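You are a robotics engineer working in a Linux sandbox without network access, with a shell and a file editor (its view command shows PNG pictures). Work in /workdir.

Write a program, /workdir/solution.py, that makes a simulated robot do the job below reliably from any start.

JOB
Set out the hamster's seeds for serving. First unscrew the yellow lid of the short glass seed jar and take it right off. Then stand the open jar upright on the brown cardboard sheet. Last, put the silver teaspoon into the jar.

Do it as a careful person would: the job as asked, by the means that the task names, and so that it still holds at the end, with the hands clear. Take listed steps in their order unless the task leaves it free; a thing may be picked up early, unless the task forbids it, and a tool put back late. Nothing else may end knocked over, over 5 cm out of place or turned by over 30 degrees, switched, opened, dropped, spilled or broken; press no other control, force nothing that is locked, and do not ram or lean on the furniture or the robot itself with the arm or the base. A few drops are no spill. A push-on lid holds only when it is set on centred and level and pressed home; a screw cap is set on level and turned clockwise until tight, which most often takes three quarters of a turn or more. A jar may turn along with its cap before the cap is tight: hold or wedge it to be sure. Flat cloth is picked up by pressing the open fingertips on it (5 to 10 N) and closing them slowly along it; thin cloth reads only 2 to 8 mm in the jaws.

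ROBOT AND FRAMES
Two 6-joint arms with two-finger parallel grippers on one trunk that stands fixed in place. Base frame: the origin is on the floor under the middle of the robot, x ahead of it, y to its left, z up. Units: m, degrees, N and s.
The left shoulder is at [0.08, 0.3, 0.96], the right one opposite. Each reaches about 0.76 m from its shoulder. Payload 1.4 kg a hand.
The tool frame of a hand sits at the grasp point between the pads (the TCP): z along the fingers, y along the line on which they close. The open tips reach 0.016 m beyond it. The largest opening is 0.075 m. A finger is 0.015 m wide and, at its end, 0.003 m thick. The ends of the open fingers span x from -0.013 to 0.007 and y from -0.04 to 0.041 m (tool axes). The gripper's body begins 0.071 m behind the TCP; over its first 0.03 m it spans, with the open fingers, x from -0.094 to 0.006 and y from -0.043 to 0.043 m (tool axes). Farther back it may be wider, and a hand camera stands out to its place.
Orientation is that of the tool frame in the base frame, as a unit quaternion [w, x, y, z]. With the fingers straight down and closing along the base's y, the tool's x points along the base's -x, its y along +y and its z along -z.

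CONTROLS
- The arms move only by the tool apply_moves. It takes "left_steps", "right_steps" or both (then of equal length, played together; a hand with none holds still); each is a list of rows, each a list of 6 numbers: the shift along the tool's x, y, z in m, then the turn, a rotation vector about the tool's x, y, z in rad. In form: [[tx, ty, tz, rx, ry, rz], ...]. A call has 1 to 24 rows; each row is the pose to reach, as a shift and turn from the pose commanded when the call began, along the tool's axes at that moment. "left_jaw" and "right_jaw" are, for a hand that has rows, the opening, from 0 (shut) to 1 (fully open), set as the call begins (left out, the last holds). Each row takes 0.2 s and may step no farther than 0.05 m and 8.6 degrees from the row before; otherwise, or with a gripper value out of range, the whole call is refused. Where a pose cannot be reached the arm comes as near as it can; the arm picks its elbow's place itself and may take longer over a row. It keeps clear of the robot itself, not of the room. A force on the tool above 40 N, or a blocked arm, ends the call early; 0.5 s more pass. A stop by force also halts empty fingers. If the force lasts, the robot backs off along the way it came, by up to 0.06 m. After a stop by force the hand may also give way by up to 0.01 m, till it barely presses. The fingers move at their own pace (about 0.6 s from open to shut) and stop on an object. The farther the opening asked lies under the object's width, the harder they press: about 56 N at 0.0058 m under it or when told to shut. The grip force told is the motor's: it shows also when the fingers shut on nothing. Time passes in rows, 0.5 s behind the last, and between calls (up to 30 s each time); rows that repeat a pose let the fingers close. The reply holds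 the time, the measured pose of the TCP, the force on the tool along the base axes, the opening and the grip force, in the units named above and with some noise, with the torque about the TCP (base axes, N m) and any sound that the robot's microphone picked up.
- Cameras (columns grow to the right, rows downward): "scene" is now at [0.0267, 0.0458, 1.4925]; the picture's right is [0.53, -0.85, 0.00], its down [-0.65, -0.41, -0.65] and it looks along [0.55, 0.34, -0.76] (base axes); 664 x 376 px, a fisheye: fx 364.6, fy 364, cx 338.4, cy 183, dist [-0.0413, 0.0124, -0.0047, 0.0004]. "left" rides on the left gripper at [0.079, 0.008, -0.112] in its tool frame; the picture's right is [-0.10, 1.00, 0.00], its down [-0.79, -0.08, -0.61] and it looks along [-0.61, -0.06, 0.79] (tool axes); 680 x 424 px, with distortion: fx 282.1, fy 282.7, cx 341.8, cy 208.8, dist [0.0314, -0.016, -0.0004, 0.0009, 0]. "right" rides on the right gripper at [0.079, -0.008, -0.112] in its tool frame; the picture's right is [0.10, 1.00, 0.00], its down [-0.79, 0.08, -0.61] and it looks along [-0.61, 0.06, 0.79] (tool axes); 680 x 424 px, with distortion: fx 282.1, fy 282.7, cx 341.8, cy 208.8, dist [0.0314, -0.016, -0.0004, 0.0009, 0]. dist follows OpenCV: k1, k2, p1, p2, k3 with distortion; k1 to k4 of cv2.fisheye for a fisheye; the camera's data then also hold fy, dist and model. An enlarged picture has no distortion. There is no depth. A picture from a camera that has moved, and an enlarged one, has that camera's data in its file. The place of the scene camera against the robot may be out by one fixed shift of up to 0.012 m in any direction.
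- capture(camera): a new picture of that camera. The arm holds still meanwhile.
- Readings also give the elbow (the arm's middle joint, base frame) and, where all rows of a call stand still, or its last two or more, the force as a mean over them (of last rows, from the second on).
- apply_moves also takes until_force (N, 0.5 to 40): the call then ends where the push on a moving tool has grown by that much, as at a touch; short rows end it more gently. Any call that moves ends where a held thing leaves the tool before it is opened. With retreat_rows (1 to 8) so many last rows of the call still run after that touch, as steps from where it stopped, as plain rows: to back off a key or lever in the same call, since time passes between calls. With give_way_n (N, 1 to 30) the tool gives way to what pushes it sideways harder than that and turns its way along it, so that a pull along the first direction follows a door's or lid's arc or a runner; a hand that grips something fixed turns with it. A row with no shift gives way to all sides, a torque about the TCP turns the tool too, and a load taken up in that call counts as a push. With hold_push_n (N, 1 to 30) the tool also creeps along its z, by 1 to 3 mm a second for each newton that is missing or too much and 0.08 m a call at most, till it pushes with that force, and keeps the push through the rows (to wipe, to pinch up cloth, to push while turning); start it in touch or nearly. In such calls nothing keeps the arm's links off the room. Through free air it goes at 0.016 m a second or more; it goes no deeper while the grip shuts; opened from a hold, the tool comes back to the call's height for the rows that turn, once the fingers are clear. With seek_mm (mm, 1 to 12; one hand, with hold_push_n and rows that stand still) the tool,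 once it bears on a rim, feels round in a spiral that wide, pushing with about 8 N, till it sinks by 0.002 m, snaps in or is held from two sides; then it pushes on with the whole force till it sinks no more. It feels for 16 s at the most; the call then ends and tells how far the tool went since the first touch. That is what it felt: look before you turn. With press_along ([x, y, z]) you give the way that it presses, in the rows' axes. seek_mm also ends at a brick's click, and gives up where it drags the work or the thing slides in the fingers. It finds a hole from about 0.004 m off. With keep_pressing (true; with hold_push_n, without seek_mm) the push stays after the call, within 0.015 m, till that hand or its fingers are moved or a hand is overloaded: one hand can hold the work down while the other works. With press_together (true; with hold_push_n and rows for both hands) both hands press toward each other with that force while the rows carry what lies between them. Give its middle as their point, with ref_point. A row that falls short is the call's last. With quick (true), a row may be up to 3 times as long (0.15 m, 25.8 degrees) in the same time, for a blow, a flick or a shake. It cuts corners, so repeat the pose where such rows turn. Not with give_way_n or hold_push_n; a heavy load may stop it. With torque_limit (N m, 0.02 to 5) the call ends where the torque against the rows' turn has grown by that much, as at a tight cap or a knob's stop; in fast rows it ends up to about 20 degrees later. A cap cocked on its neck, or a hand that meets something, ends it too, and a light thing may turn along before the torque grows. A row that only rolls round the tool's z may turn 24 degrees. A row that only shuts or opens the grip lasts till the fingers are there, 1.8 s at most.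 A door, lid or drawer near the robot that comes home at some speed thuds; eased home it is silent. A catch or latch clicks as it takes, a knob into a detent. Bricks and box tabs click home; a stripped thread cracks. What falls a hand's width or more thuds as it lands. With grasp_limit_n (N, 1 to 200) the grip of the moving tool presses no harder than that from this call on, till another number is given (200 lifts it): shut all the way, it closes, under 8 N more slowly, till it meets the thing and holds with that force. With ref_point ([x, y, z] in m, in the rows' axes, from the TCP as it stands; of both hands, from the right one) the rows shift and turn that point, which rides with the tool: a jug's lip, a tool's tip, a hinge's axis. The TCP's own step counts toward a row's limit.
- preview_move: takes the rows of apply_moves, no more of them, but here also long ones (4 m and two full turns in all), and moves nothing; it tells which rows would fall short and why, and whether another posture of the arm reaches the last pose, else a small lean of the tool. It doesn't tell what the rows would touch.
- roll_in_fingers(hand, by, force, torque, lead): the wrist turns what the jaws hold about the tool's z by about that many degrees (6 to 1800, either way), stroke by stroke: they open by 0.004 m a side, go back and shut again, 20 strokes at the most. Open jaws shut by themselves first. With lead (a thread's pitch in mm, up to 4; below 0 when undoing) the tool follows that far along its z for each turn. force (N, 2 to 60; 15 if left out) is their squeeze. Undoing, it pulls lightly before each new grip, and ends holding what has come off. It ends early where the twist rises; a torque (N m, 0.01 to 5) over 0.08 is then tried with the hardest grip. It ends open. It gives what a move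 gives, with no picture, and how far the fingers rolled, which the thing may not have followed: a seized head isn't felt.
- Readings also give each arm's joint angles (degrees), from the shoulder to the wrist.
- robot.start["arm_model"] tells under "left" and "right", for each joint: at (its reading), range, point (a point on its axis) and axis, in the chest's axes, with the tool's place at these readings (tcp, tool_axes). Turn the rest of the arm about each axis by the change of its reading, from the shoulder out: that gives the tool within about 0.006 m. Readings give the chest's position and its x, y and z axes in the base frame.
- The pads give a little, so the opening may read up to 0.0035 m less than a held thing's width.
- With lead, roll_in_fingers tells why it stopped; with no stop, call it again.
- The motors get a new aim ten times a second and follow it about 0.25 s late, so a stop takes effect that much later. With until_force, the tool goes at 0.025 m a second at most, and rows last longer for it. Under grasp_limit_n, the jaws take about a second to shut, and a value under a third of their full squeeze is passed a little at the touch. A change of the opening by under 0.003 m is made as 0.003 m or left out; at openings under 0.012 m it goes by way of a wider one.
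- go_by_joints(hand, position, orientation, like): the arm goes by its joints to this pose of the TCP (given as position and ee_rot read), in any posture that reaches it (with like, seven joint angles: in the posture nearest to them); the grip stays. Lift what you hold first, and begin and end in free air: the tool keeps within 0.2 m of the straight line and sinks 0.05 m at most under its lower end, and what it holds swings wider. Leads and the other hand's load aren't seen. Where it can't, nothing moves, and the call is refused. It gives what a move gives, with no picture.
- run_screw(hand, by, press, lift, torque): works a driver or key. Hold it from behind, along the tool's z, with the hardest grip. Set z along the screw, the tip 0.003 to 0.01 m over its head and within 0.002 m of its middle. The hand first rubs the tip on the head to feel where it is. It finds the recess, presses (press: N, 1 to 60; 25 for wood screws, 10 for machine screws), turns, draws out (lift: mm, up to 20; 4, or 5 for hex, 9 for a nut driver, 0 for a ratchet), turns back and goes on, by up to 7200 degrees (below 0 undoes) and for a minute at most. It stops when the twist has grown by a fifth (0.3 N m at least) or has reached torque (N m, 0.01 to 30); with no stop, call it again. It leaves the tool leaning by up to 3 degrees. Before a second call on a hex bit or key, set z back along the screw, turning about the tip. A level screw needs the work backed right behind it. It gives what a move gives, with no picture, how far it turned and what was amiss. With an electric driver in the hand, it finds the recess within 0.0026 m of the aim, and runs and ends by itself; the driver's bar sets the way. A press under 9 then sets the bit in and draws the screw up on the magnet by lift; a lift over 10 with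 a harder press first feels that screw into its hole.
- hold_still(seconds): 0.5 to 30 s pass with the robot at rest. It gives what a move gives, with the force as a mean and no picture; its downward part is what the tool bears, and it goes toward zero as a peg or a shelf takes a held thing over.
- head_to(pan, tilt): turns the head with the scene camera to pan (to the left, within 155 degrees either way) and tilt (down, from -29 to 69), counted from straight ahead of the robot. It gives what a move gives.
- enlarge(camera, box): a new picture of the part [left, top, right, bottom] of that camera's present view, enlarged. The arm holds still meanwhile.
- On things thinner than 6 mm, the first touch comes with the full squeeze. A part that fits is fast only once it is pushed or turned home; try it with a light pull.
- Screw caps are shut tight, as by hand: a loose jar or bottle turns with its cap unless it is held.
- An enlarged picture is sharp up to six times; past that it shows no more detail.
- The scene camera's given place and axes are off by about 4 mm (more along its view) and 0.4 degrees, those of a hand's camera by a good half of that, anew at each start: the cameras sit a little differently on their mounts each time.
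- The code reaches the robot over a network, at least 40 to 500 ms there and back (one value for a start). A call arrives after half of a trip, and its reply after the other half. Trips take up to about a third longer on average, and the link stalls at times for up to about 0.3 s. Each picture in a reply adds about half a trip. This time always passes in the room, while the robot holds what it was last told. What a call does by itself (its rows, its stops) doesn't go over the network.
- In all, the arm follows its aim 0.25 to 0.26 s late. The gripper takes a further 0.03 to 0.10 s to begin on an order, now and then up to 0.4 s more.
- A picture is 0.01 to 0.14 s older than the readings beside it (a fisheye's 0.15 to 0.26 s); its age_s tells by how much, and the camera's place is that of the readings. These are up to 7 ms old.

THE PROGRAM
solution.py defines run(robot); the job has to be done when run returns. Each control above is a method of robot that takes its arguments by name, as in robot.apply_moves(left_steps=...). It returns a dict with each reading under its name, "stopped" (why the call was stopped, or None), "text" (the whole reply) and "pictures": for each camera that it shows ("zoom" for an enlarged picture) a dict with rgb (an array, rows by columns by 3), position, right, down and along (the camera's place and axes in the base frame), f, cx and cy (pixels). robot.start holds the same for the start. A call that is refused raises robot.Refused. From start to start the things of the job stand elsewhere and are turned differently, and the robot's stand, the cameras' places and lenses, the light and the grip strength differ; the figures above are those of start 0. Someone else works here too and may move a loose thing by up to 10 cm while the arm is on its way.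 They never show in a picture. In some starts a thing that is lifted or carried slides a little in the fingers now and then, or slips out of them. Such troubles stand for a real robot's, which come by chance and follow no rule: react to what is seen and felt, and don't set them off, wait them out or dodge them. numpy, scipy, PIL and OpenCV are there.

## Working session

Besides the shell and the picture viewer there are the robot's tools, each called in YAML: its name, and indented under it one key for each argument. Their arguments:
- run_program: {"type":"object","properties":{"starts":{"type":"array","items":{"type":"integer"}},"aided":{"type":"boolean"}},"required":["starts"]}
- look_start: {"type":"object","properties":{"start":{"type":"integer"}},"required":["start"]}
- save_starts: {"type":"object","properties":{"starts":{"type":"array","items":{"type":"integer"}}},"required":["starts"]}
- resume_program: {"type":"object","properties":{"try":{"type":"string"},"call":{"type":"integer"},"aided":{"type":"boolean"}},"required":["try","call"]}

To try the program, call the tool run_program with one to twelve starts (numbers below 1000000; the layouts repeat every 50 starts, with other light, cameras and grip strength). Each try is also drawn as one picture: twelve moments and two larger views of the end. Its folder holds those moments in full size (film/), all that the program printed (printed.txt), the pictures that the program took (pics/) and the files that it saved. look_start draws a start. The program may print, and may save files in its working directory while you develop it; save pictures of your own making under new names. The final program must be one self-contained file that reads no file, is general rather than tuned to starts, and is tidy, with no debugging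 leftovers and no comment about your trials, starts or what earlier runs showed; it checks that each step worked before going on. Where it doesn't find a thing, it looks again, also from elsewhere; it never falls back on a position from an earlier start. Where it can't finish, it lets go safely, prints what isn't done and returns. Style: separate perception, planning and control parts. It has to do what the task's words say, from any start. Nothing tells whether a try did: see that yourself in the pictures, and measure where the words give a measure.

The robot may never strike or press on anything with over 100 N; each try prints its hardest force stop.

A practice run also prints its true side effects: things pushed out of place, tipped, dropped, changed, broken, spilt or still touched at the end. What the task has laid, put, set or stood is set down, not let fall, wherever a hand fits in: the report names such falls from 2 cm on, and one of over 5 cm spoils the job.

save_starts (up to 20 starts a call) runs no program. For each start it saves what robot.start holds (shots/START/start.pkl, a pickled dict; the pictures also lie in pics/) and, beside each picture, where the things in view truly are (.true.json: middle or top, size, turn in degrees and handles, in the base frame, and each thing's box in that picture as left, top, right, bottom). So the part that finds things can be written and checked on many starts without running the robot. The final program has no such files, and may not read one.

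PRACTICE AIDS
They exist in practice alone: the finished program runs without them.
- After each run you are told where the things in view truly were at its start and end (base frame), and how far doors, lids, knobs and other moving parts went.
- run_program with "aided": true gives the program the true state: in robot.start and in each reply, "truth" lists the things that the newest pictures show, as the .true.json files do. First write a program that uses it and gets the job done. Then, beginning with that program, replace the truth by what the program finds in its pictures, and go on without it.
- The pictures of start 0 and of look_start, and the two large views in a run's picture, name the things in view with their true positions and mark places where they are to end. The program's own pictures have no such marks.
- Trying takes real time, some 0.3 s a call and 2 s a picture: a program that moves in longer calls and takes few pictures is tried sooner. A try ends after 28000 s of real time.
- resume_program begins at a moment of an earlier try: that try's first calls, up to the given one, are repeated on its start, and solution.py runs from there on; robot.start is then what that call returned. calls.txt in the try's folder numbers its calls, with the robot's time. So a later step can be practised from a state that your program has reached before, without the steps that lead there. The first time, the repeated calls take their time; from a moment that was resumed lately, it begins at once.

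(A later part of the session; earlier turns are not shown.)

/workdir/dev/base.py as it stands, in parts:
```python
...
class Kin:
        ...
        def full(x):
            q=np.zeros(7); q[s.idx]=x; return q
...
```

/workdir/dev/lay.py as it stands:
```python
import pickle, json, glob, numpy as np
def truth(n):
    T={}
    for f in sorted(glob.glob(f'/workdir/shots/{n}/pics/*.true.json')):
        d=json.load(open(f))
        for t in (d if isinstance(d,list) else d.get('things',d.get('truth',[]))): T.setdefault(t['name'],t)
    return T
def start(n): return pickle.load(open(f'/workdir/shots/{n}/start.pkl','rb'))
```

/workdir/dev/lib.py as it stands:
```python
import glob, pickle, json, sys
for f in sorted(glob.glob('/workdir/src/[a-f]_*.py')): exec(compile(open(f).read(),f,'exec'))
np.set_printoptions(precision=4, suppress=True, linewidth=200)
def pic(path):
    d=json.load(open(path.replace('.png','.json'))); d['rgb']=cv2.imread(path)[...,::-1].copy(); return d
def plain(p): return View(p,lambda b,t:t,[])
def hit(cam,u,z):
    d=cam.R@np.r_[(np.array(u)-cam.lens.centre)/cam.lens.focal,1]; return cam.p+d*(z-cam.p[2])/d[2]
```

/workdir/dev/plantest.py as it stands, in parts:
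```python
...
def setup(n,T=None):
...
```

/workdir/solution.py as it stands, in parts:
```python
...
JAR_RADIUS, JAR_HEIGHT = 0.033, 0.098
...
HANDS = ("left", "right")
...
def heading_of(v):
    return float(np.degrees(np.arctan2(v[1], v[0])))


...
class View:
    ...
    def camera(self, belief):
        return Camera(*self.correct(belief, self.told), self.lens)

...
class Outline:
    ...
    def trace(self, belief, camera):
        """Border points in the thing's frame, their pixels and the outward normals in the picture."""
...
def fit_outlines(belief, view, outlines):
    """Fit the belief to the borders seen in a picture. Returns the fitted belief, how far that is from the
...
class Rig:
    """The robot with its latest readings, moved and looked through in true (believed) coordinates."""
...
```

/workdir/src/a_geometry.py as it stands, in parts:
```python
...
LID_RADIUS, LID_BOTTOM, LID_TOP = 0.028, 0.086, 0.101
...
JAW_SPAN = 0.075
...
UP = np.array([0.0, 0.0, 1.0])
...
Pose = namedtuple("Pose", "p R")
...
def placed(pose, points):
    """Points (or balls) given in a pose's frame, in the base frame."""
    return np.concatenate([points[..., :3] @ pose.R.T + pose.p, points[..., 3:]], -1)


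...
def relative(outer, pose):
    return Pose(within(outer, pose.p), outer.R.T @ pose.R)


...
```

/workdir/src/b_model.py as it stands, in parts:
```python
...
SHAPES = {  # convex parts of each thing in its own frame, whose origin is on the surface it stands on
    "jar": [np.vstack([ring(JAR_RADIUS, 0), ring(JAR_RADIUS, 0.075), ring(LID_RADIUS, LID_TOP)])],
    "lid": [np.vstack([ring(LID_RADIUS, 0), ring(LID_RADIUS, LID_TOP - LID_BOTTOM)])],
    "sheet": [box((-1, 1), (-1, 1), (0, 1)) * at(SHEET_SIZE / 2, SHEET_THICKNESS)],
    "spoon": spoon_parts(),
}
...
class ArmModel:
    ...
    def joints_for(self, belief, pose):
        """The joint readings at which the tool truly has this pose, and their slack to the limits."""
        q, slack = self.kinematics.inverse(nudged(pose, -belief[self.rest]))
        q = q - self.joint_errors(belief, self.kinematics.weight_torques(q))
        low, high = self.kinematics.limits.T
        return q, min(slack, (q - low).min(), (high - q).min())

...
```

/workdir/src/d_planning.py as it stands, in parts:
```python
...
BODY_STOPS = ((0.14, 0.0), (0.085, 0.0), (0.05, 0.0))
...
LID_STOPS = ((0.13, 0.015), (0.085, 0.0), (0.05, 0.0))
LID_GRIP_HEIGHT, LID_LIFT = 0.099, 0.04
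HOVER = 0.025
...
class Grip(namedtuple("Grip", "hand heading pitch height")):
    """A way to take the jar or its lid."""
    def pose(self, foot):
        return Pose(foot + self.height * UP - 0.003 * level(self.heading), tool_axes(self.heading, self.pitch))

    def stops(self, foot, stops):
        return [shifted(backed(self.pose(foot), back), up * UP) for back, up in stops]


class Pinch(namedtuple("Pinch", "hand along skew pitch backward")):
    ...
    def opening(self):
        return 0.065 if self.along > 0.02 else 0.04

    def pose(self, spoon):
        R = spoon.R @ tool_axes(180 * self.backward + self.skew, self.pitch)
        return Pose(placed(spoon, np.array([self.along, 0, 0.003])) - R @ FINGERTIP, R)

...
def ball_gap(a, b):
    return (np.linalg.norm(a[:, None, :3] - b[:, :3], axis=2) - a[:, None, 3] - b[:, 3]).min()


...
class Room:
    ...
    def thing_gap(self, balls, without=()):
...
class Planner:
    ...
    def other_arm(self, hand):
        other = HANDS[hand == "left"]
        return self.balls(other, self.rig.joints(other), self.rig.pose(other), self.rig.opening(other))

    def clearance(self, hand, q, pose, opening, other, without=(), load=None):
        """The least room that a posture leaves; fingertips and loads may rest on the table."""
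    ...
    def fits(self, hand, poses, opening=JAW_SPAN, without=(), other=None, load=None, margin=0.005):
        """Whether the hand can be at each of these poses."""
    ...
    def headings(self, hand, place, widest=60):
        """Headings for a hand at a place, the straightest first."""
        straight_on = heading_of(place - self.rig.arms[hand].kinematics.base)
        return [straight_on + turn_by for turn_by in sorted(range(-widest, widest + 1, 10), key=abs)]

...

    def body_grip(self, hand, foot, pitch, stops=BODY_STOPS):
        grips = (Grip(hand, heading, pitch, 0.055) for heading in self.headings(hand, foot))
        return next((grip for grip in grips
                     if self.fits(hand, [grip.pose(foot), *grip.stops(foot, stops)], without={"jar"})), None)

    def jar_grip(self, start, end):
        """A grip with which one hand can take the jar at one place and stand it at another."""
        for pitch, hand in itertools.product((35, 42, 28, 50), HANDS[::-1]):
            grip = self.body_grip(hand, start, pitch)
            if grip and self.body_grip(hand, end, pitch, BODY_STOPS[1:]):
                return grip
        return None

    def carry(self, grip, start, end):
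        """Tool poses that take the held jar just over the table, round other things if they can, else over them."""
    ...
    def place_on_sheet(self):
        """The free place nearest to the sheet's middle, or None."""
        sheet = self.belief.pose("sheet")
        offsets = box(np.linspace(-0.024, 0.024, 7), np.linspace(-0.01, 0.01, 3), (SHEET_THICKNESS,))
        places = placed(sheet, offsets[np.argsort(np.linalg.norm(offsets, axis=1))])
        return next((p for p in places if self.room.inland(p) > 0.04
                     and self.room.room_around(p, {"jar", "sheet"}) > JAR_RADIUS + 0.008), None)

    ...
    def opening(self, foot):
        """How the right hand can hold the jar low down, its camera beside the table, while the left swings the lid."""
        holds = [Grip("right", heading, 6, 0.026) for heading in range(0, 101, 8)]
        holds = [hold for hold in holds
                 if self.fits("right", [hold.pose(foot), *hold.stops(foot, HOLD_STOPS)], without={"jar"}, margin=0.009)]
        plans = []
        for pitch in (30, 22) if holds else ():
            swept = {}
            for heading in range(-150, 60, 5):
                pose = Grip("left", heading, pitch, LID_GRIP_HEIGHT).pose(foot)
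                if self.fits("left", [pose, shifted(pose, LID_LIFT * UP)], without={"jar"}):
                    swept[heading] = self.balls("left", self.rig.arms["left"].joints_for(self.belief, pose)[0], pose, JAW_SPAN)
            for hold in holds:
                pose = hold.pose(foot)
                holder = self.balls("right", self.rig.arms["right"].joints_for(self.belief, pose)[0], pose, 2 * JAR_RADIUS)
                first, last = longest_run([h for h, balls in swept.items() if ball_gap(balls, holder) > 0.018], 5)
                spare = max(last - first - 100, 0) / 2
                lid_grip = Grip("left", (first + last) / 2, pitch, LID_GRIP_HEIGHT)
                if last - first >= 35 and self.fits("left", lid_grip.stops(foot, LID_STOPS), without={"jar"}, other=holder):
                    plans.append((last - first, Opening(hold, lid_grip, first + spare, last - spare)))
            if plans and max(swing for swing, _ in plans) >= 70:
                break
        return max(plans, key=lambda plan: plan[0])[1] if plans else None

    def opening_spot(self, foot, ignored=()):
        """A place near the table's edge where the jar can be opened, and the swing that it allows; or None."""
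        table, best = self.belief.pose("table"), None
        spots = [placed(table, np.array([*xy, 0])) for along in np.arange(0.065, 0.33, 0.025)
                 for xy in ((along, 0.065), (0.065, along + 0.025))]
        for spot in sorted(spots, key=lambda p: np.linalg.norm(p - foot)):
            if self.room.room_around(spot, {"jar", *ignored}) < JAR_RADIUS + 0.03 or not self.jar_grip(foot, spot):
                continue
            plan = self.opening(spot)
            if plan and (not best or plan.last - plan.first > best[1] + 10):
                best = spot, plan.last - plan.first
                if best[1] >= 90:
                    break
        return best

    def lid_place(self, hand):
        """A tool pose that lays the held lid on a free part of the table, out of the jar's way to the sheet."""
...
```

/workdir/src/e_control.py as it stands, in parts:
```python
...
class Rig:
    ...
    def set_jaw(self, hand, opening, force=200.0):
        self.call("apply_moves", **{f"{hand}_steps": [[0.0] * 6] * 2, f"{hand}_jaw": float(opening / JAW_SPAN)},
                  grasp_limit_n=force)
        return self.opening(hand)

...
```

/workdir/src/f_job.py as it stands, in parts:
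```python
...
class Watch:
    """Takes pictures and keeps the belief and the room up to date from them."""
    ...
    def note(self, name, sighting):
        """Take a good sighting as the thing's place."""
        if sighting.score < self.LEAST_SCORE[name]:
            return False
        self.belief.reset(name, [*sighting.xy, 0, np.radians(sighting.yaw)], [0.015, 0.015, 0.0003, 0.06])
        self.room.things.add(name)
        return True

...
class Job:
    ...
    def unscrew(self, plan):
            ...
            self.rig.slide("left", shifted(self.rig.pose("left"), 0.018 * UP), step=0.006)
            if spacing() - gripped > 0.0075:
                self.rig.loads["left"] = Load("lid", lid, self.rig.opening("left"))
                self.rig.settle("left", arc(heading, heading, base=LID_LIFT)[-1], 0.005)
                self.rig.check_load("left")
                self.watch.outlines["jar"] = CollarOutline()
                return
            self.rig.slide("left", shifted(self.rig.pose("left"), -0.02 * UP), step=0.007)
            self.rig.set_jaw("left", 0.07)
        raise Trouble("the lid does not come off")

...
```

View /tmp/m.png

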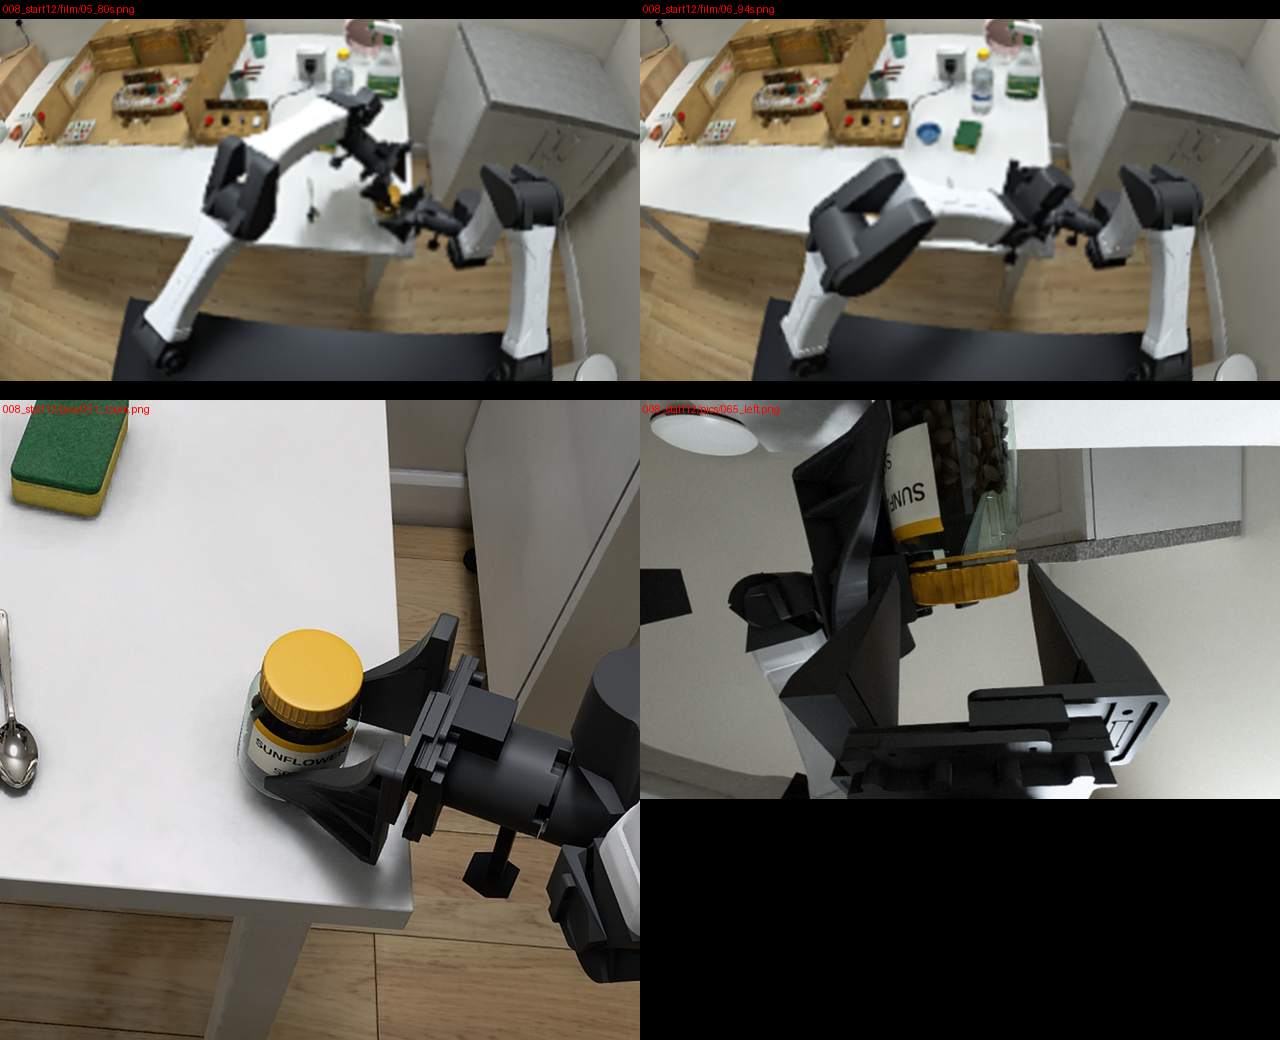

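```bash
cd /workdir && python3 - <<'E'
import re
s=open('src/d_planning.py').read()
s=s.replace("ball_gap(balls, holder) > 0.018","ball_gap(balls, holder) > 0.007").replace("[0], pose, JAW_SPAN)\n            for hold","[0], pose, LID_JAWS)\n            for hold")
s=s.replace("LID_GRIP_HEIGHT, LID_LIFT = 0.099, 0.04","LID_GRIP_HEIGHT, LID_LIFT, LID_JAWS = 0.099, 0.04, 0.07")
open('src/d_planning.py','w').write(s)
s=open('src/f_job.py').read()
s=s.replace('self.rig.set_jaw("left", 0.07)','self.rig.set_jaw("left", LID_JAWS)')
open('src/f_job.py','w').write(s)
E
cat > /tmp/o2.py <<'E'
exec(open('/workdir/dev/plantest.py').read().split("if __name__")[0])
seen={}
for n in range(30):
    j=setup(n); seen.setdefault(tuple(np.round(j.belief['table'][:2],2)),[]).append(n)
print(seen)
for key,ns in sorted(seen.items()):
    j=setup(ns[0]); b=j.belief; p=j.planner; j.room.things.clear(); t=b.pose('table')
    print(key,ns)
    for inl in (.05,.065,.08,.095):
        row=[]
        for along in np.arange(.065,.25,.025):
            foot=placed(t,np.array([along,inl,0])); j.watch.note('jar',Sighting(foot[:2],0,1)); pl=p.opening(foot)
            row.append(f'{pl.hold.heading:3d}/{pl.lid_grip.pitch}/{pl.last-pl.first:3.0f}' if pl else '    ---   ')
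        print(' ',inl,*row)
E
time python3 /tmp/o2.py
```

```text
{(np.float64(0.37), np.float64(-0.15)): [0, 1, 5, 11, 12, 25, 28], (np.float64(0.42), np.float64(-0.2)): [2, 6, 8, 24, 26], (np.float64(0.37), np.float64(-0.2)): [3, 9, 10, 18, 19, 21, 23], (np.float64(0.42), np.float64(-0.15)): [4, 20], (np.float64(0.32), np.float64(-0.2)): [7, 14, 29], (np.float64(0.37), np.float64(-0.25)): [13, 15], (np.float64(0.32), np.float64(-0.15)): [16], (np.float64(0.32), np.float64(-0.25)): [17, 22, 27]}
(np.float64(0.32), np.float64(-0.25)) [17, 22, 27]
  0.05     ---        ---     64/30/ 70  64/22/ 70  72/30/ 70  72/22/ 70  72/22/ 60  72/22/ 50
  0.065     ---        ---        ---     72/30/ 80  72/30/ 70  72/22/ 70  72/22/ 65  72/22/ 55
  0.08     ---     72/30/ 90  72/30/ 85  72/30/ 80  72/30/ 75  72/22/ 75  72/22/ 65  72/22/ 60
  0.095     ---        ---        ---        ---        ---        ---        ---        ---   
(np.float64(0.32), np.float64(-0.2)) [7, 14, 29]
  0.05     ---        ---     72/30/ 90  72/30/ 80  72/30/ 75  80/30/ 75  80/22/ 75  80/22/ 65
  0.065     ---        ---     80/30/ 95  80/30/ 90  80/30/ 85  80/30/ 75  80/30/ 70  80/22/ 70
  0.08  80/30/100  80/30/100  80/30/ 95  80/30/ 90  80/30/ 85  80/30/ 80  80/30/ 70  80/22/ 70
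  0.095     ---        ---        ---        ---        ---        ---        ---        ---   
(np.float64(0.32), np.float64(-0.15)) [16]
  0.05     ---     80/30/100  80/30/100  80/30/ 90  80/30/ 85  80/30/ 80  80/30/ 75  80/22/ 70
  0.065     ---     88/30/100  88/30/100  88/30/100  88/30/100  88/30/ 90  88/30/ 85  88/30/ 80
  0.08  88/30/100  88/30/100  88/30/100  88/30/100  88/30/100  88/30/ 95  88/30/ 85  88/30/ 80
  0.095     ---        ---        ---        ---        ---        ---        ---        ---   
(np.float64(0.37), np.float64(-0.25)) [13, 15]
  0.05  64/30/ 70  64/22/ 70  72/30/ 70  72/22/ 70  72/22/ 60  72/22/ 50  72/22/ 40     ---   
  0.065     ---     72/30/ 80  72/30/ 70  72/22/ 70  72/22/ 65  72/22/ 55  72/22/ 45     ---   
  0.08  72/30/ 85  72/30/ 80  72/30/ 75  72/22/ 75  72/22/ 65  72/22/ 60  72/22/ 50  72/22/ 35
  0.095     ---        ---        ---        ---        ---        ---        ---        ---   
(np.float64(0.37), np.float64(-0.2)) [3, 9, 10, 18, 19, 21, 23]
  0.05  72/30/ 90  72/30/ 80  72/30/ 75  80/30/ 75  80/22/ 75  80/22/ 65  80/22/ 60  80/22/ 50
  0.065  80/30/ 95  80/30/ 90  80/30/ 85  80/30/ 75  80/30/ 70  80/22/ 70  80/22/ 60  80/22/ 50
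  0.08  80/30/ 95  80/30/ 90  80/30/ 85  80/30/ 80  80/30/ 70  80/22/ 70  80/22/ 65  80/22/ 55
  0.095     ---        ---        ---        ---        ---        ---        ---        ---   
(np.float64(0.37), np.float64(-0.15)) [0, 1, 5, 11, 12, 25, 28]
  0.05  80/30/100  80/30/ 90  80/30/ 85  80/30/ 80  80/30/ 75  80/22/ 75  80/22/ 65  80/22/ 60
  0.065  88/30/100  88/30/100  88/30/100  88/30/ 90  88/30/ 85  88/30/ 80  80/22/ 70  80/22/ 60
  0.08  88/30/100  88/30/100  88/30/100  88/30/ 95  88/30/ 85  88/30/ 80  88/30/ 75  80/22/ 60
  0.095     ---        ---        ---        ---        ---        ---        ---        ---   
(np.float64(0.42), np.float64(-0.2)) [2, 6, 8, 24, 26]
  0.05  72/30/ 75  80/30/ 75  80/22/ 75  80/22/ 65  80/22/ 60  80/22/ 50     ---        ---   
  0.065  80/30/ 85  80/30/ 75  80/30/ 70  80/22/ 70  80/22/ 60  80/22/ 50  80/22/ 40     ---   
  0.08  80/30/ 85  80/30/ 80  80/30/ 70  80/22/ 70  80/22/ 65  80/22/ 55  80/22/ 45     ---   
  0.095     ---        ---        ---        ---        ---        ---        ---        ---   
(np.float64(0.42), np.float64(-0.15)) [4, 20]
  0.05  80/30/ 85  80/30/ 80  80/30/ 75  80/22/ 75  80/22/ 65  80/22/ 60  80/22/ 50  80/22/ 35
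  0.065  88/30/100  88/30/ 90  88/30/ 85  88/30/ 80  80/22/ 70  80/22/ 60  80/22/ 50  80/22/ 40
  0.08  88/30/100  88/30/ 95  88/30/ 85  88/30/ 80  88/30/ 75  80/22/ 60  80/22/ 55  80/22/ 45
  0.095     ---        ---        ---        ---        ---        ---        ---        ---   
real	0m24.863s
user	0m24.677s
sys	0m0.137s
```

```bash
cd /workdir && (python3 dev/plantest.py $(seq 0 14) > /tmp/p1.txt 2>&1 & python3 dev/plantest.py $(seq 15 29) > /tmp/p2.txt 2>&1; wait); cat /tmp/p1.txt /tmp/p2.txt
```

```text
0 hold 88 p30 -80..-10 t0 lid[-0.11 -0.  ] carry l35 z0.012 t0 l80b cost8 t1
1 hold 80 p30 -120..-20 t0 lid[0.13 0.  ] carry l35 z0.032 t0 MOVE ('right', 0.005, 0, 70, True) [ 0.45 -0.  ] l90b cost-1 t4
2 fetch r35 to [0.14  0.065] z0.012 hold 80 p22 -90..-20 t2 lid[-0.07  0.49] carry l35 z0.012 t0 r90b cost-10 t2
3 fetch r35 to [0.09  0.065] z0.012 hold 80 p30 -110..-20 t2 lid[0.1  0.04] carry r35 z0.032 t0 l90b cost-1 t3
4 hold 88 p30 -105..-10 t0 lid[0.15 0.23] carry r35 z0.012 t0 MOVE ('right', -0.02, 0, 52, True) [ 0.52 -0.04] r70b cost8 t1
5 fetch r35 to [0.115 0.065] z0.012 hold 88 p30 -110..-10 t0 lid[0.13 0.02] carry r35 z0.032 t0 l70f cost-9 t0
6 fetch r35 to [0.19  0.065] z0.012 hold 80 p22 -70..-20 t1 lid[0.03 0.24] carry r35 z0.012 t0 l70f cost-4 t0
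7 fetch r35 to [0.065 0.09 ] z0.012 hold 80 p30 -122..-22 t0 lid[ 0.18 -0.01] carry r35 z0.012 t0 l60f cost-10 t0
8  NO SPOT
9 hold 80 p30 -95..-20 t0 lid[0.06 0.26] carry r35 z0.032 t0 r70b cost8 t2
10 fetch r35 to [0.115 0.065] z0.012 hold 80 p30 -105..-20 t1 lid[0.1  0.04] carry r35 z0.012 t0 r90b cost-10 t1
11 fetch r35 to [0.115 0.065] z0.012 hold 88 p30 -110..-10 t0 lid[0.1  0.04] carry r35 z0.032 t0 l70f cost-9 t0
12 TROUBLE there is no way to carry the jar
13 fetch r35 to [0.115 0.065] z0.012 hold 72 p30 -95..-25 t1 lid[-0.02  0.47] carry r35 z0.012 t0 l70f cost-9 t0
14 fetch r35 to [0.215 0.065] z0.012 hold 80 p30 -90..-20 t1 lid[-0.15  0.12] carry r35 z0.012 t0 r70f cost2 t1
15 fetch r35 to [0.165 0.065] z0.012 hold 72 p22 -90..-25 t1 lid[0.03 0.19] carry r35 z0.032 t0 r80b cost1 t1
16 hold 80 p30 -90..-20 t0 lid[-0.11  0.01] carry r35 z0.032 t0 l70f cost-9 t0
17 fetch r35 to [0.19  0.065] z0.012 hold 72 p22 -95..-25 t1 lid[-0.1   0.07] carry r35 z0.012 t0 l90b cost-1 t3
18 fetch r35 to [0.215 0.065] z0.012 hold 80 p22 -80..-20 t1 lid[-0.15  0.12] carry r35 z0.012 t0 r50f cost16 t2
19 hold 80 p30 -90..-20 t0 lid[-0.1   0.42] carry l35 z0.012 t0 l70f cost-5 t0
20 fetch r35 to [0.065 0.065] z0.012 hold 88 p30 -110..-10 t1 lid[0.13 0.09] carry l35 z0.012 t0 MOVE ('right', 0.005, -15, 46, True) [ 0.49 -0.  ] l70f cost-1 t0
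21 fetch r35 to [0.115 0.065] z0.012 hold 80 p30 -105..-20 t2 lid[0.1  0.04] carry r35 z0.032 t0 l70f cost-5 t0
22 hold 72 p30 -115..-25 t0 lid[0.12 0.02] carry r35 z0.032 t0 l70f cost-9 t0
23 hold 80 p30 -105..-20 t0 lid[0.12 0.04] carry r35 z0.032 t0 r80b cost-1 t3
24 hold 72 p30 -100..-25 t0 lid[0.1  0.06] carry r35 z0.032 t0 l60f cost-10 t0
25 hold 88 p30 -115..-15 t0 lid[0.02 0.36] carry l35 z0.012 t0 MOVE ('right', -0.02, 0, 52, False) [ 0.45 -0.  ] l70f cost-9 t1
26 fetch r35 to [0.09  0.065] z0.012 hold 80 p30 -95..-20 t2 lid[0.1  0.07] carry r35 z0.012 t0 r70b cost8 t1
27 fetch r35 to [0.215 0.065] z0.012 hold 72 p22 -90..-25 t1 lid[-0.12  0.17] carry r35 z0.012 t0 r70f cost5 t1
28 fetch r35 to [0.065 0.065] z0.012 hold 88 p30 -115..-15 t0 lid[0.1  0.04] carry r35 z0.012 t0 r70b cost8 t2
29 hold 72 p30 -115..-25 t0 lid[0.1  0.05] carry r35 z0.012 t0 r90b cost-10 t2
```

```bash
cd /workdir && cat > /tmp/o3.py <<'E'
exec(open('/workdir/dev/plantest.py').read().split("if __name__")[0])
ims=[]
for n in range(30):
    j=setup(n); b=j.belief; im=np.full((260,220,3),90,np.uint8)
    px=lambda p:(int((0.25-p[1])*400),int((0.85-p[0])*400))
    t=b['table']; cv2.rectangle(im,px([.9,.5]),px(t),(235,235,235),-1)
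    xs,ys=np.meshgrid(np.arange(.25,.85,.005),np.arange(-.3,.25,.005))
    for x,y in zip(xs.ravel(),ys.ravel()):
        if j.room.thing_gap(np.array([[x,y,.755,0]]),SHAPES)<0: cv2.circle(im,px([x,y]),1,(150,100,100),-1)
    for k,c in(('sheet',(100,150,200)),('spoon',(50,50,50)),('jar',(0,200,255))):
        for part in SHAPES[k]: cv2.fillConvexPoly(im,cv2.convexHull(np.array([px(p) for p in placed(b.pose(k),part)])),c)
    cv2.putText(im,str(n),(5,250),0,.6,(255,255,255),2); ims.append(np.pad(im,((1,1),(1,1),(0,0))))
cv2.imwrite('/tmp/m.png',np.vstack([np.hstack(ims[i:i+6]) for i in range(0,30,6)]))
E
python3 /tmp/o3.py
```

```text
(no output)
```

View /tmp/m.png

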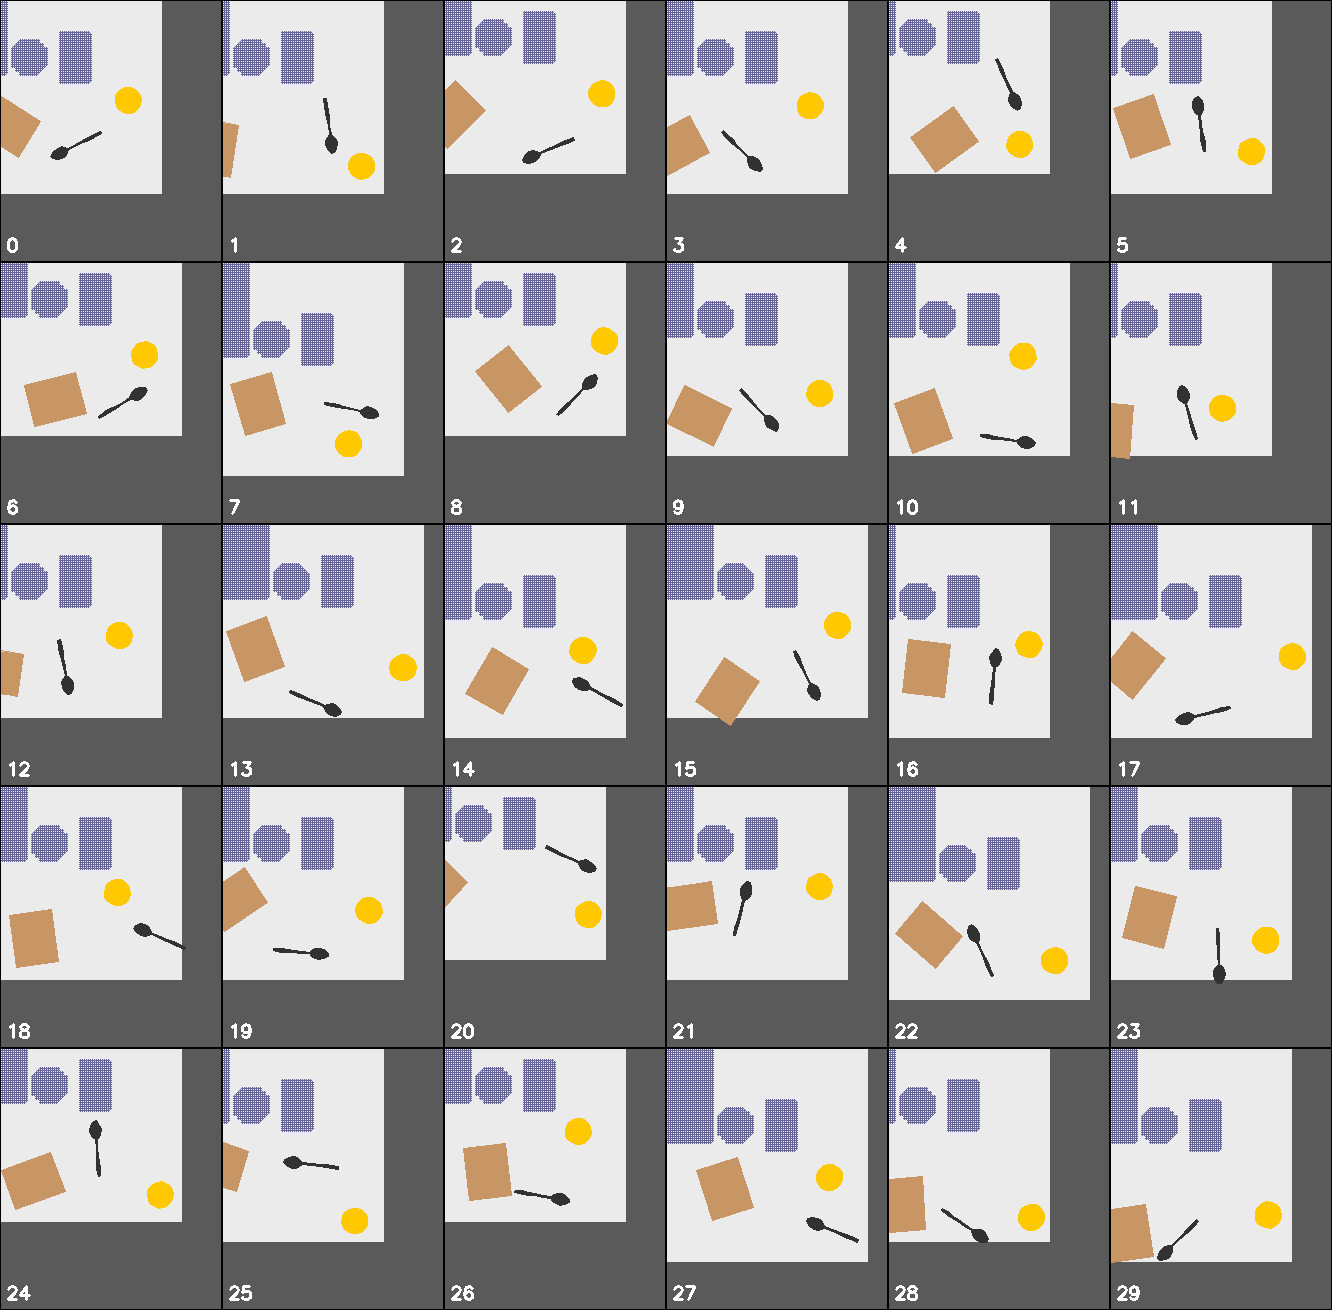

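```bash
cd /workdir && cat > /tmp/o4.py <<'E'
exec(open('/workdir/dev/plantest.py').read().split("if __name__")[0])
j=setup(12); b=j.belief; p=j.planner; foot=b.pose('jar').p
sp=p.opening_spot(foot); print(foot,sp); g=p.jar_grip(foot,sp[0]); print(g)
try: print(p.carry(g,foot,sp[0])[1])
except Trouble as e: print(e)
foot=sp[0]; j.watch.note('jar',Sighting(foot[:2],0,1)); plan=p.opening(foot)
j.rig.loads['left']=Load('lid',relative(plan.lid_grip.pose(foot),Pose(foot+LID_BOTTOM*UP,np.eye(3))),.054)
L=p.lid_place('left'); j.rig.loads.clear(); j.watch.note('lid',Sighting(L.p[:2],0,1)); print(L.p)
e=p.place_on_sheet(); g=p.jar_grip(foot,e); print(e,g); last=p.body_grip(g.hand,e,g.pitch,BODY_STOPS[1:]); print(last)
for s in np.linspace(0,1,8):
    P=g._replace(heading=g.heading+s*(last.heading-g.heading)).pose(foot+(e-foot)*s+.032*UP); q,sl=j.rig.arms[g.hand].joints_for(b,P)
    print(np.round(q),round(sl),p.clearance(g.hand,q,P,.075,p.other_arm(g.hand),{'jar'}))
E
python3 /tmp/o4.py
```

```text
[ 0.574 -0.046  0.75 ] (array([ 0.485, -0.085,  0.75 ]), np.float64(100.0))
Grip(hand='right', heading=26.287938248539035, pitch=35, height=0.055)
Grip(hand='right', heading=26.823308176925547, pitch=35, height=0.055)
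[ 0.5882 -0.0426  0.769 ]
[0.482 0.267 0.754] Grip(hand='right', heading=26.823308176925547, pitch=35, height=0.055)
Grip(hand='right', heading=53.3360264165046, pitch=35, height=0.055)
[ 27.  25. 126. -28.  90.   0.] 49 0.06710207190225188
[ 32.  28. 120. -25.  91.   1.] 55 0.06730323672053877
[ 37.  33. 112. -21.  92.   2.] 63 0.06395398358215922
[ 41.  38. 102. -17.  93.   2.] 71 0.05935086773043714
[ 45.  44.  91. -12.  93.   2.] 70 0.06128382739518609
[48. 51. 77. -5. 92.  1.] 56 0.06471470077612258
[51. 60. 59.  4. 91.  1.] 38 0.06672697577920075
[53. 79. 21. 22. 90.  0.] 0 0.07052754937248686
```

```bash
cd /workdir && python3 - <<'E'
s=open('src/d_planning.py').read()
s=s.replace('''        for pitch, hand in itertools.product((35, 42, 28, 50), HANDS[::-1]):
            grip = self.body_grip(hand, start, pitch)
            if grip and self.body_grip(hand, end, pitch, BODY_STOPS[1:]):''','''        def farthest(hand):
            return np.linalg.norm([start, end] - self.rig.arms[hand].kinematics.base, axis=1).max()

        for pitch, hand in itertools.product((35, 42, 28, 50), sorted(HANDS, key=farthest)):
            grip = self.body_grip(hand, start, pitch, BODY_STOPS)
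            if grip and self.body_grip(hand, end, pitch, BODY_STOPS[1:]):''')
s=s.replace('''    def body_grip(self, hand, foot, pitch, stops=BODY_STOPS):
        grips = (Grip(hand, heading, pitch, 0.055) for heading in self.headings(hand, foot))
        return next((grip for grip in grips
                     if self.fits(hand, [grip.pose(foot), *grip.stops(foot, stops)], without={"jar"})), None)
''','''    def body_grip(self, hand, foot, pitch, stops):
        grips = (Grip(hand, heading, pitch, 0.055) for heading in self.headings(hand, foot))
        return next((grip for grip in grips
                     if self.fits(hand, grip.stops(foot, ((0, 0), (0, 0.04), *stops)), without={"jar"})), None)
''')
s=s.replace('< JAR_RADIUS + 0.03 or not self.jar_grip','< JAR_RADIUS + 0.02 or not self.jar_grip')
open('src/d_planning.py','w').write(s)
E
cat > dev/dbg.py <<'E'

# ---- development hooks
import time as _time, traceback as _tb
np.set_printoptions(precision=4, suppress=True, linewidth=200)
_LOG=open('log.txt','w'); _N=[0]; _T={}; _J=[None]
_KEY={'jar':'seed jar','lid':'seed jar lid','sheet':'cardboard offcut','spoon':'teaspoon'}
_WATCH=['jar','lid']
def log(*a): print(*a,file=_LOG,flush=True)
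def mm(v): return '['+' '.join(f'{x*1000:.0f}' for x in v)+']'
def draw(view,b,outs,tag=''):
    im=np.clip(view.rgb*220,0,255).astype(np.uint8); cam=view.camera(b)
    e=cv2.morphologyEx((view.open<.5).astype(np.uint8),cv2.MORPH_GRADIENT,np.ones((2,2),np.uint8))>0; im[e]=(0,160,0)
    for o in outs:
        for u in o.trace(b,cam)[1]: cv2.circle(im,tuple(int(round(v)) for v in np.clip(u,-9,2000)),1,(255,0,0),-1)
    cv2.imwrite(f'v{_N[0]:03d}_{tag}.jpg',im[...,::-1])
_call=Rig.call
_STD=('time_s','left_','right_','chest','head pan')
def _logged(self,name,**k):
    _N[0]+=1
    r=_call(self,name,**k)
    for t in r.get('truth',[]): _T[t['name']]=t
    h='left' if ('left_steps' in k or k.get('hand')=='left') else 'right'
    o={a:(len(v) if a.endswith('steps') else v) for a,v in k.items()}
    if 'left_position' in r:
        extra=[l[:150] for l in r['text'].split('\n') if not l.startswith(_STD) and 'joints allow' not in l]
        tr=' '.join(f"{n}{mm(t['centre'])}y{t['yaw']:.0f}t{t['tilt']}" for n in _WATCH for t in r.get('truth',[]) if t['name']==_KEY[n] and 'yaw' in t)
        o=' '.join(f"{a.replace('_steps','').replace('grasp_limit_n','gl').replace('left','L').replace('right','R')}={v if not isinstance(v,float) else round(v,2)}" for a,v in o.items())
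        P=self.pose(h)
        log(f" #{_N[0]} {r['time_s']:.0f}s{name.replace('apply_moves','')} {o} p{mm(P.p)} h{heading_of(np.cross(P.R[:,1],UP)):.0f} F{np.round(r[h+'_contact_force']).astype(int).tolist()} T{r[h+'_torque'][2]} w{r[h+'_grip_width']*1000:.1f}".replace(', ',' '),tr,r['stopped'] or '',extra or '')
    return r
Rig.call=_logged
def _err(b,name):
    t=_T.get(_KEY[name])
    return f"{name}{mm(b[name][:2])}"+(f" err{mm(b[name][:2]-t['centre'][:2])}" if t else '')
_look=Watch.look
def _look2(self,view):
    outs=[o for name,o in self.outlines.items() if name in self.room.things]+self.edges
    g,s,sh=fit_outlines(self.belief,view,outs)
    r=_look(self,view)
    draw(view,self.belief,outs,view.names[0].split()[0])
    log(f"look#{_N[0]} {view.names[0].split()[0]} s{s:.1f}",' '.join(f'{o.name}{v:.2f}' for o,v in sh.items()),_err(self.belief,'jar') if 'jar' in self.belief else '','' if all(r.values()) else r)
    return r
Watch.look=_look2
_note=Watch.note
def _note2(self,name,s):
    t=_T.get(_KEY[name])
    log(f"note {name} {mm(s.xy)} y{s.yaw:.0f} score {s.score:.2f}",f"err{mm(s.xy-t['centre'][:2])} y{t['yaw']:.0f}" if t and 'yaw' in t else '')
    return _note(self,name,s)
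Watch.note=_note2
def _trace(cls,name,watch=None,result=False):
    f=getattr(cls,name)
    def g(*a,**k):
        if watch: _WATCH[:]=watch
        if not result: log('==',name,*[tuple(np.round(x,3) if isinstance(x,float) else x for x in v) for v in a[1:] if isinstance(v,(Grip,Pinch))])
        try: r=f(*a,**k)
        except Trouble as e: log('!!',name,e); raise
        if result: log('->',name,r)
        return r
    setattr(cls,name,g)
for _n,_w in(('withdraw',None),('approach',None),('move_jar',['jar']),('open_jar',['jar','lid']),('unscrew',None),('lay_down',None),('take_spoon',['spoon']),('move_spoon',None),('serve_spoon',None),('aim_spoon',['jar','spoon']),('release',None)):
    _trace(Job,_n,_w)
_trace(Watch,'survey'); _trace(Watch,'glance',result=True); _trace(Rig,'lower',result=True)
def _res(name):
    f=globals()[name]
    def g(*a,**k):
        r=f(*a,**k); log('->',name,r); return r
    globals()[name]=g
for _n in('sight_spoon_aloft','handle_over_jar'): _res(_n)
_run=run
def run(robot):
    for t in robot.start.get('truth',[]): _T[t['name']]=t
    try: _run(robot)
    except Exception: log(_tb.format_exc()); raise
E
cat > dev/build.sh <<'E'
cd /workdir; cat src/[a-f]_*.py > solution.py; if [ "$1" != final ]; then cat dev/dbg.py >> solution.py; fi; python3 -m py_compile solution.py
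E
sh dev/build.sh; python3 dev/plantest.py 8 12 2 13
```

```text
8 fetch r35 to [0.065 0.065] z0.032 hold 80 p30 -105..-20 t1 lid[0.13 0.09] carry l35 z0.032 t0 l60f cost-4 t0
12 fetch r35 to [0.115 0.065] z0.012 hold 88 p30 -110..-10 t2 lid[0.1  0.04] carry l35 z0.032 t0 l80b cost8 t2
2 fetch r35 to [0.065 0.065] z0.012 hold 80 p30 -105..-20 t2 lid[0.1  0.04] carry l35 z0.032 t0 r90b cost-10 t2
13 fetch r35 to [0.115 0.065] z0.012 hold 72 p30 -95..-25 t1 lid[-0.02  0.47] carry l35 z0.012 t0 l70f cost-9 t0
```

run_program:
  starts: [5]
  aided: true

```text
start 5: the program ran to its end; ended at 773 s after 479 calls; force stops 0; side effects: none; picture: runs/010_start5/film.png
truly, at the start (base frame, m): seed jar middle [0.473, -0.101, 0.799], turned -133.0 degrees; cardboard offcut middle [0.536, 0.173, 0.752], turned 19.0 degrees; teaspoon middle [0.542, 0.026, 0.757], turned 8.0 degrees; seed jar lid middle [0.473, -0.101, 0.844], turned -133.0 degrees; direction lever middle [0.704, 0.311, 0.814], turned to -24.0 degrees (shut -24.0, open 24.0); lantern switch middle [0.712, 0.27, 0.798], turned to -11.0 degrees (shut -11.0, open 11.0); speed dial middle [0.712, 0.363, 0.802], turned to 0.0 degrees (shut -120.0, open 120.0); water dish middle [0.7, 0.18, 0.765], turned -90.0 degrees; belt switch middle [0.712, 0.418, 0.798], turned to -11.0 degrees (shut -11.0, open 11.0); lap reset button middle [0.764, 0.284, 0.814], slid to -0.0 (shut 0.0, open 0.002); sponge middle [0.7, 0.07, 0.766]
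truly, at the end (base frame, m): seed jar middle [0.495, -0.104, 0.799], turned -148.0 degrees; cardboard offcut middle [0.536, 0.173, 0.752], turned 19.0 degrees; teaspoon middle [0.542, 0.026, 0.757], turned 8.0 degrees; seed jar lid middle [0.495, -0.104, 0.844], turned -148.0 degrees
truly, parts that move: direction lever turns from -24 (shut) to 24 (open) degrees: -24 at the start, -24 to -24 on the way, -24 at the end; lantern switch turns from -11 (shut) to 11 (open) degrees: -11 at the start, -11 to -11 on the way, -11 at the end; speed dial turns from -120 (shut) to 120 (open) degrees: 0 at the start, 0 to 0 on the way, 0 at the end; belt switch turns from -11 (shut) to 11 (open) degrees: -11 at the start, -11 to -11 on the way, -11 at the end; lap reset button slides from 0 (shut) to 2 (open) mm: -0 at the start, -0 to -0 on the way, -0 at the end; spray bottle trigger turns from 0 (shut) to 20 (open) degrees: -0 at the start, -0 to -0 on the way, -0 at the end
Starting over, as the left hand's camera does not show the jar.
Starting over, as the jar is not where it was.
Starting over, as the jar is not where it was.
Starting over, as the jar is not where it was.
Starting over, as the jar is not where it was.
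Starting over, as the jar is not where it was.
Starting over, as the jar is not where it was.
Starting over, as the jar is not where it was.
Starting over, as the jar is not where it was.
Starting over, as the jar is not where it was.
Starting over, as the jar is not where it was.
Starting over, as the jar is not where it was.
Starting over, as the jar is not where it was.
Starting over, as the jar is not where it was.
Starting over, as the jar is not where it was.
Starting over, as the jar is not where it was.
Not finished: the jar is not open, not on the sheet, and the spoon is not in it.
```

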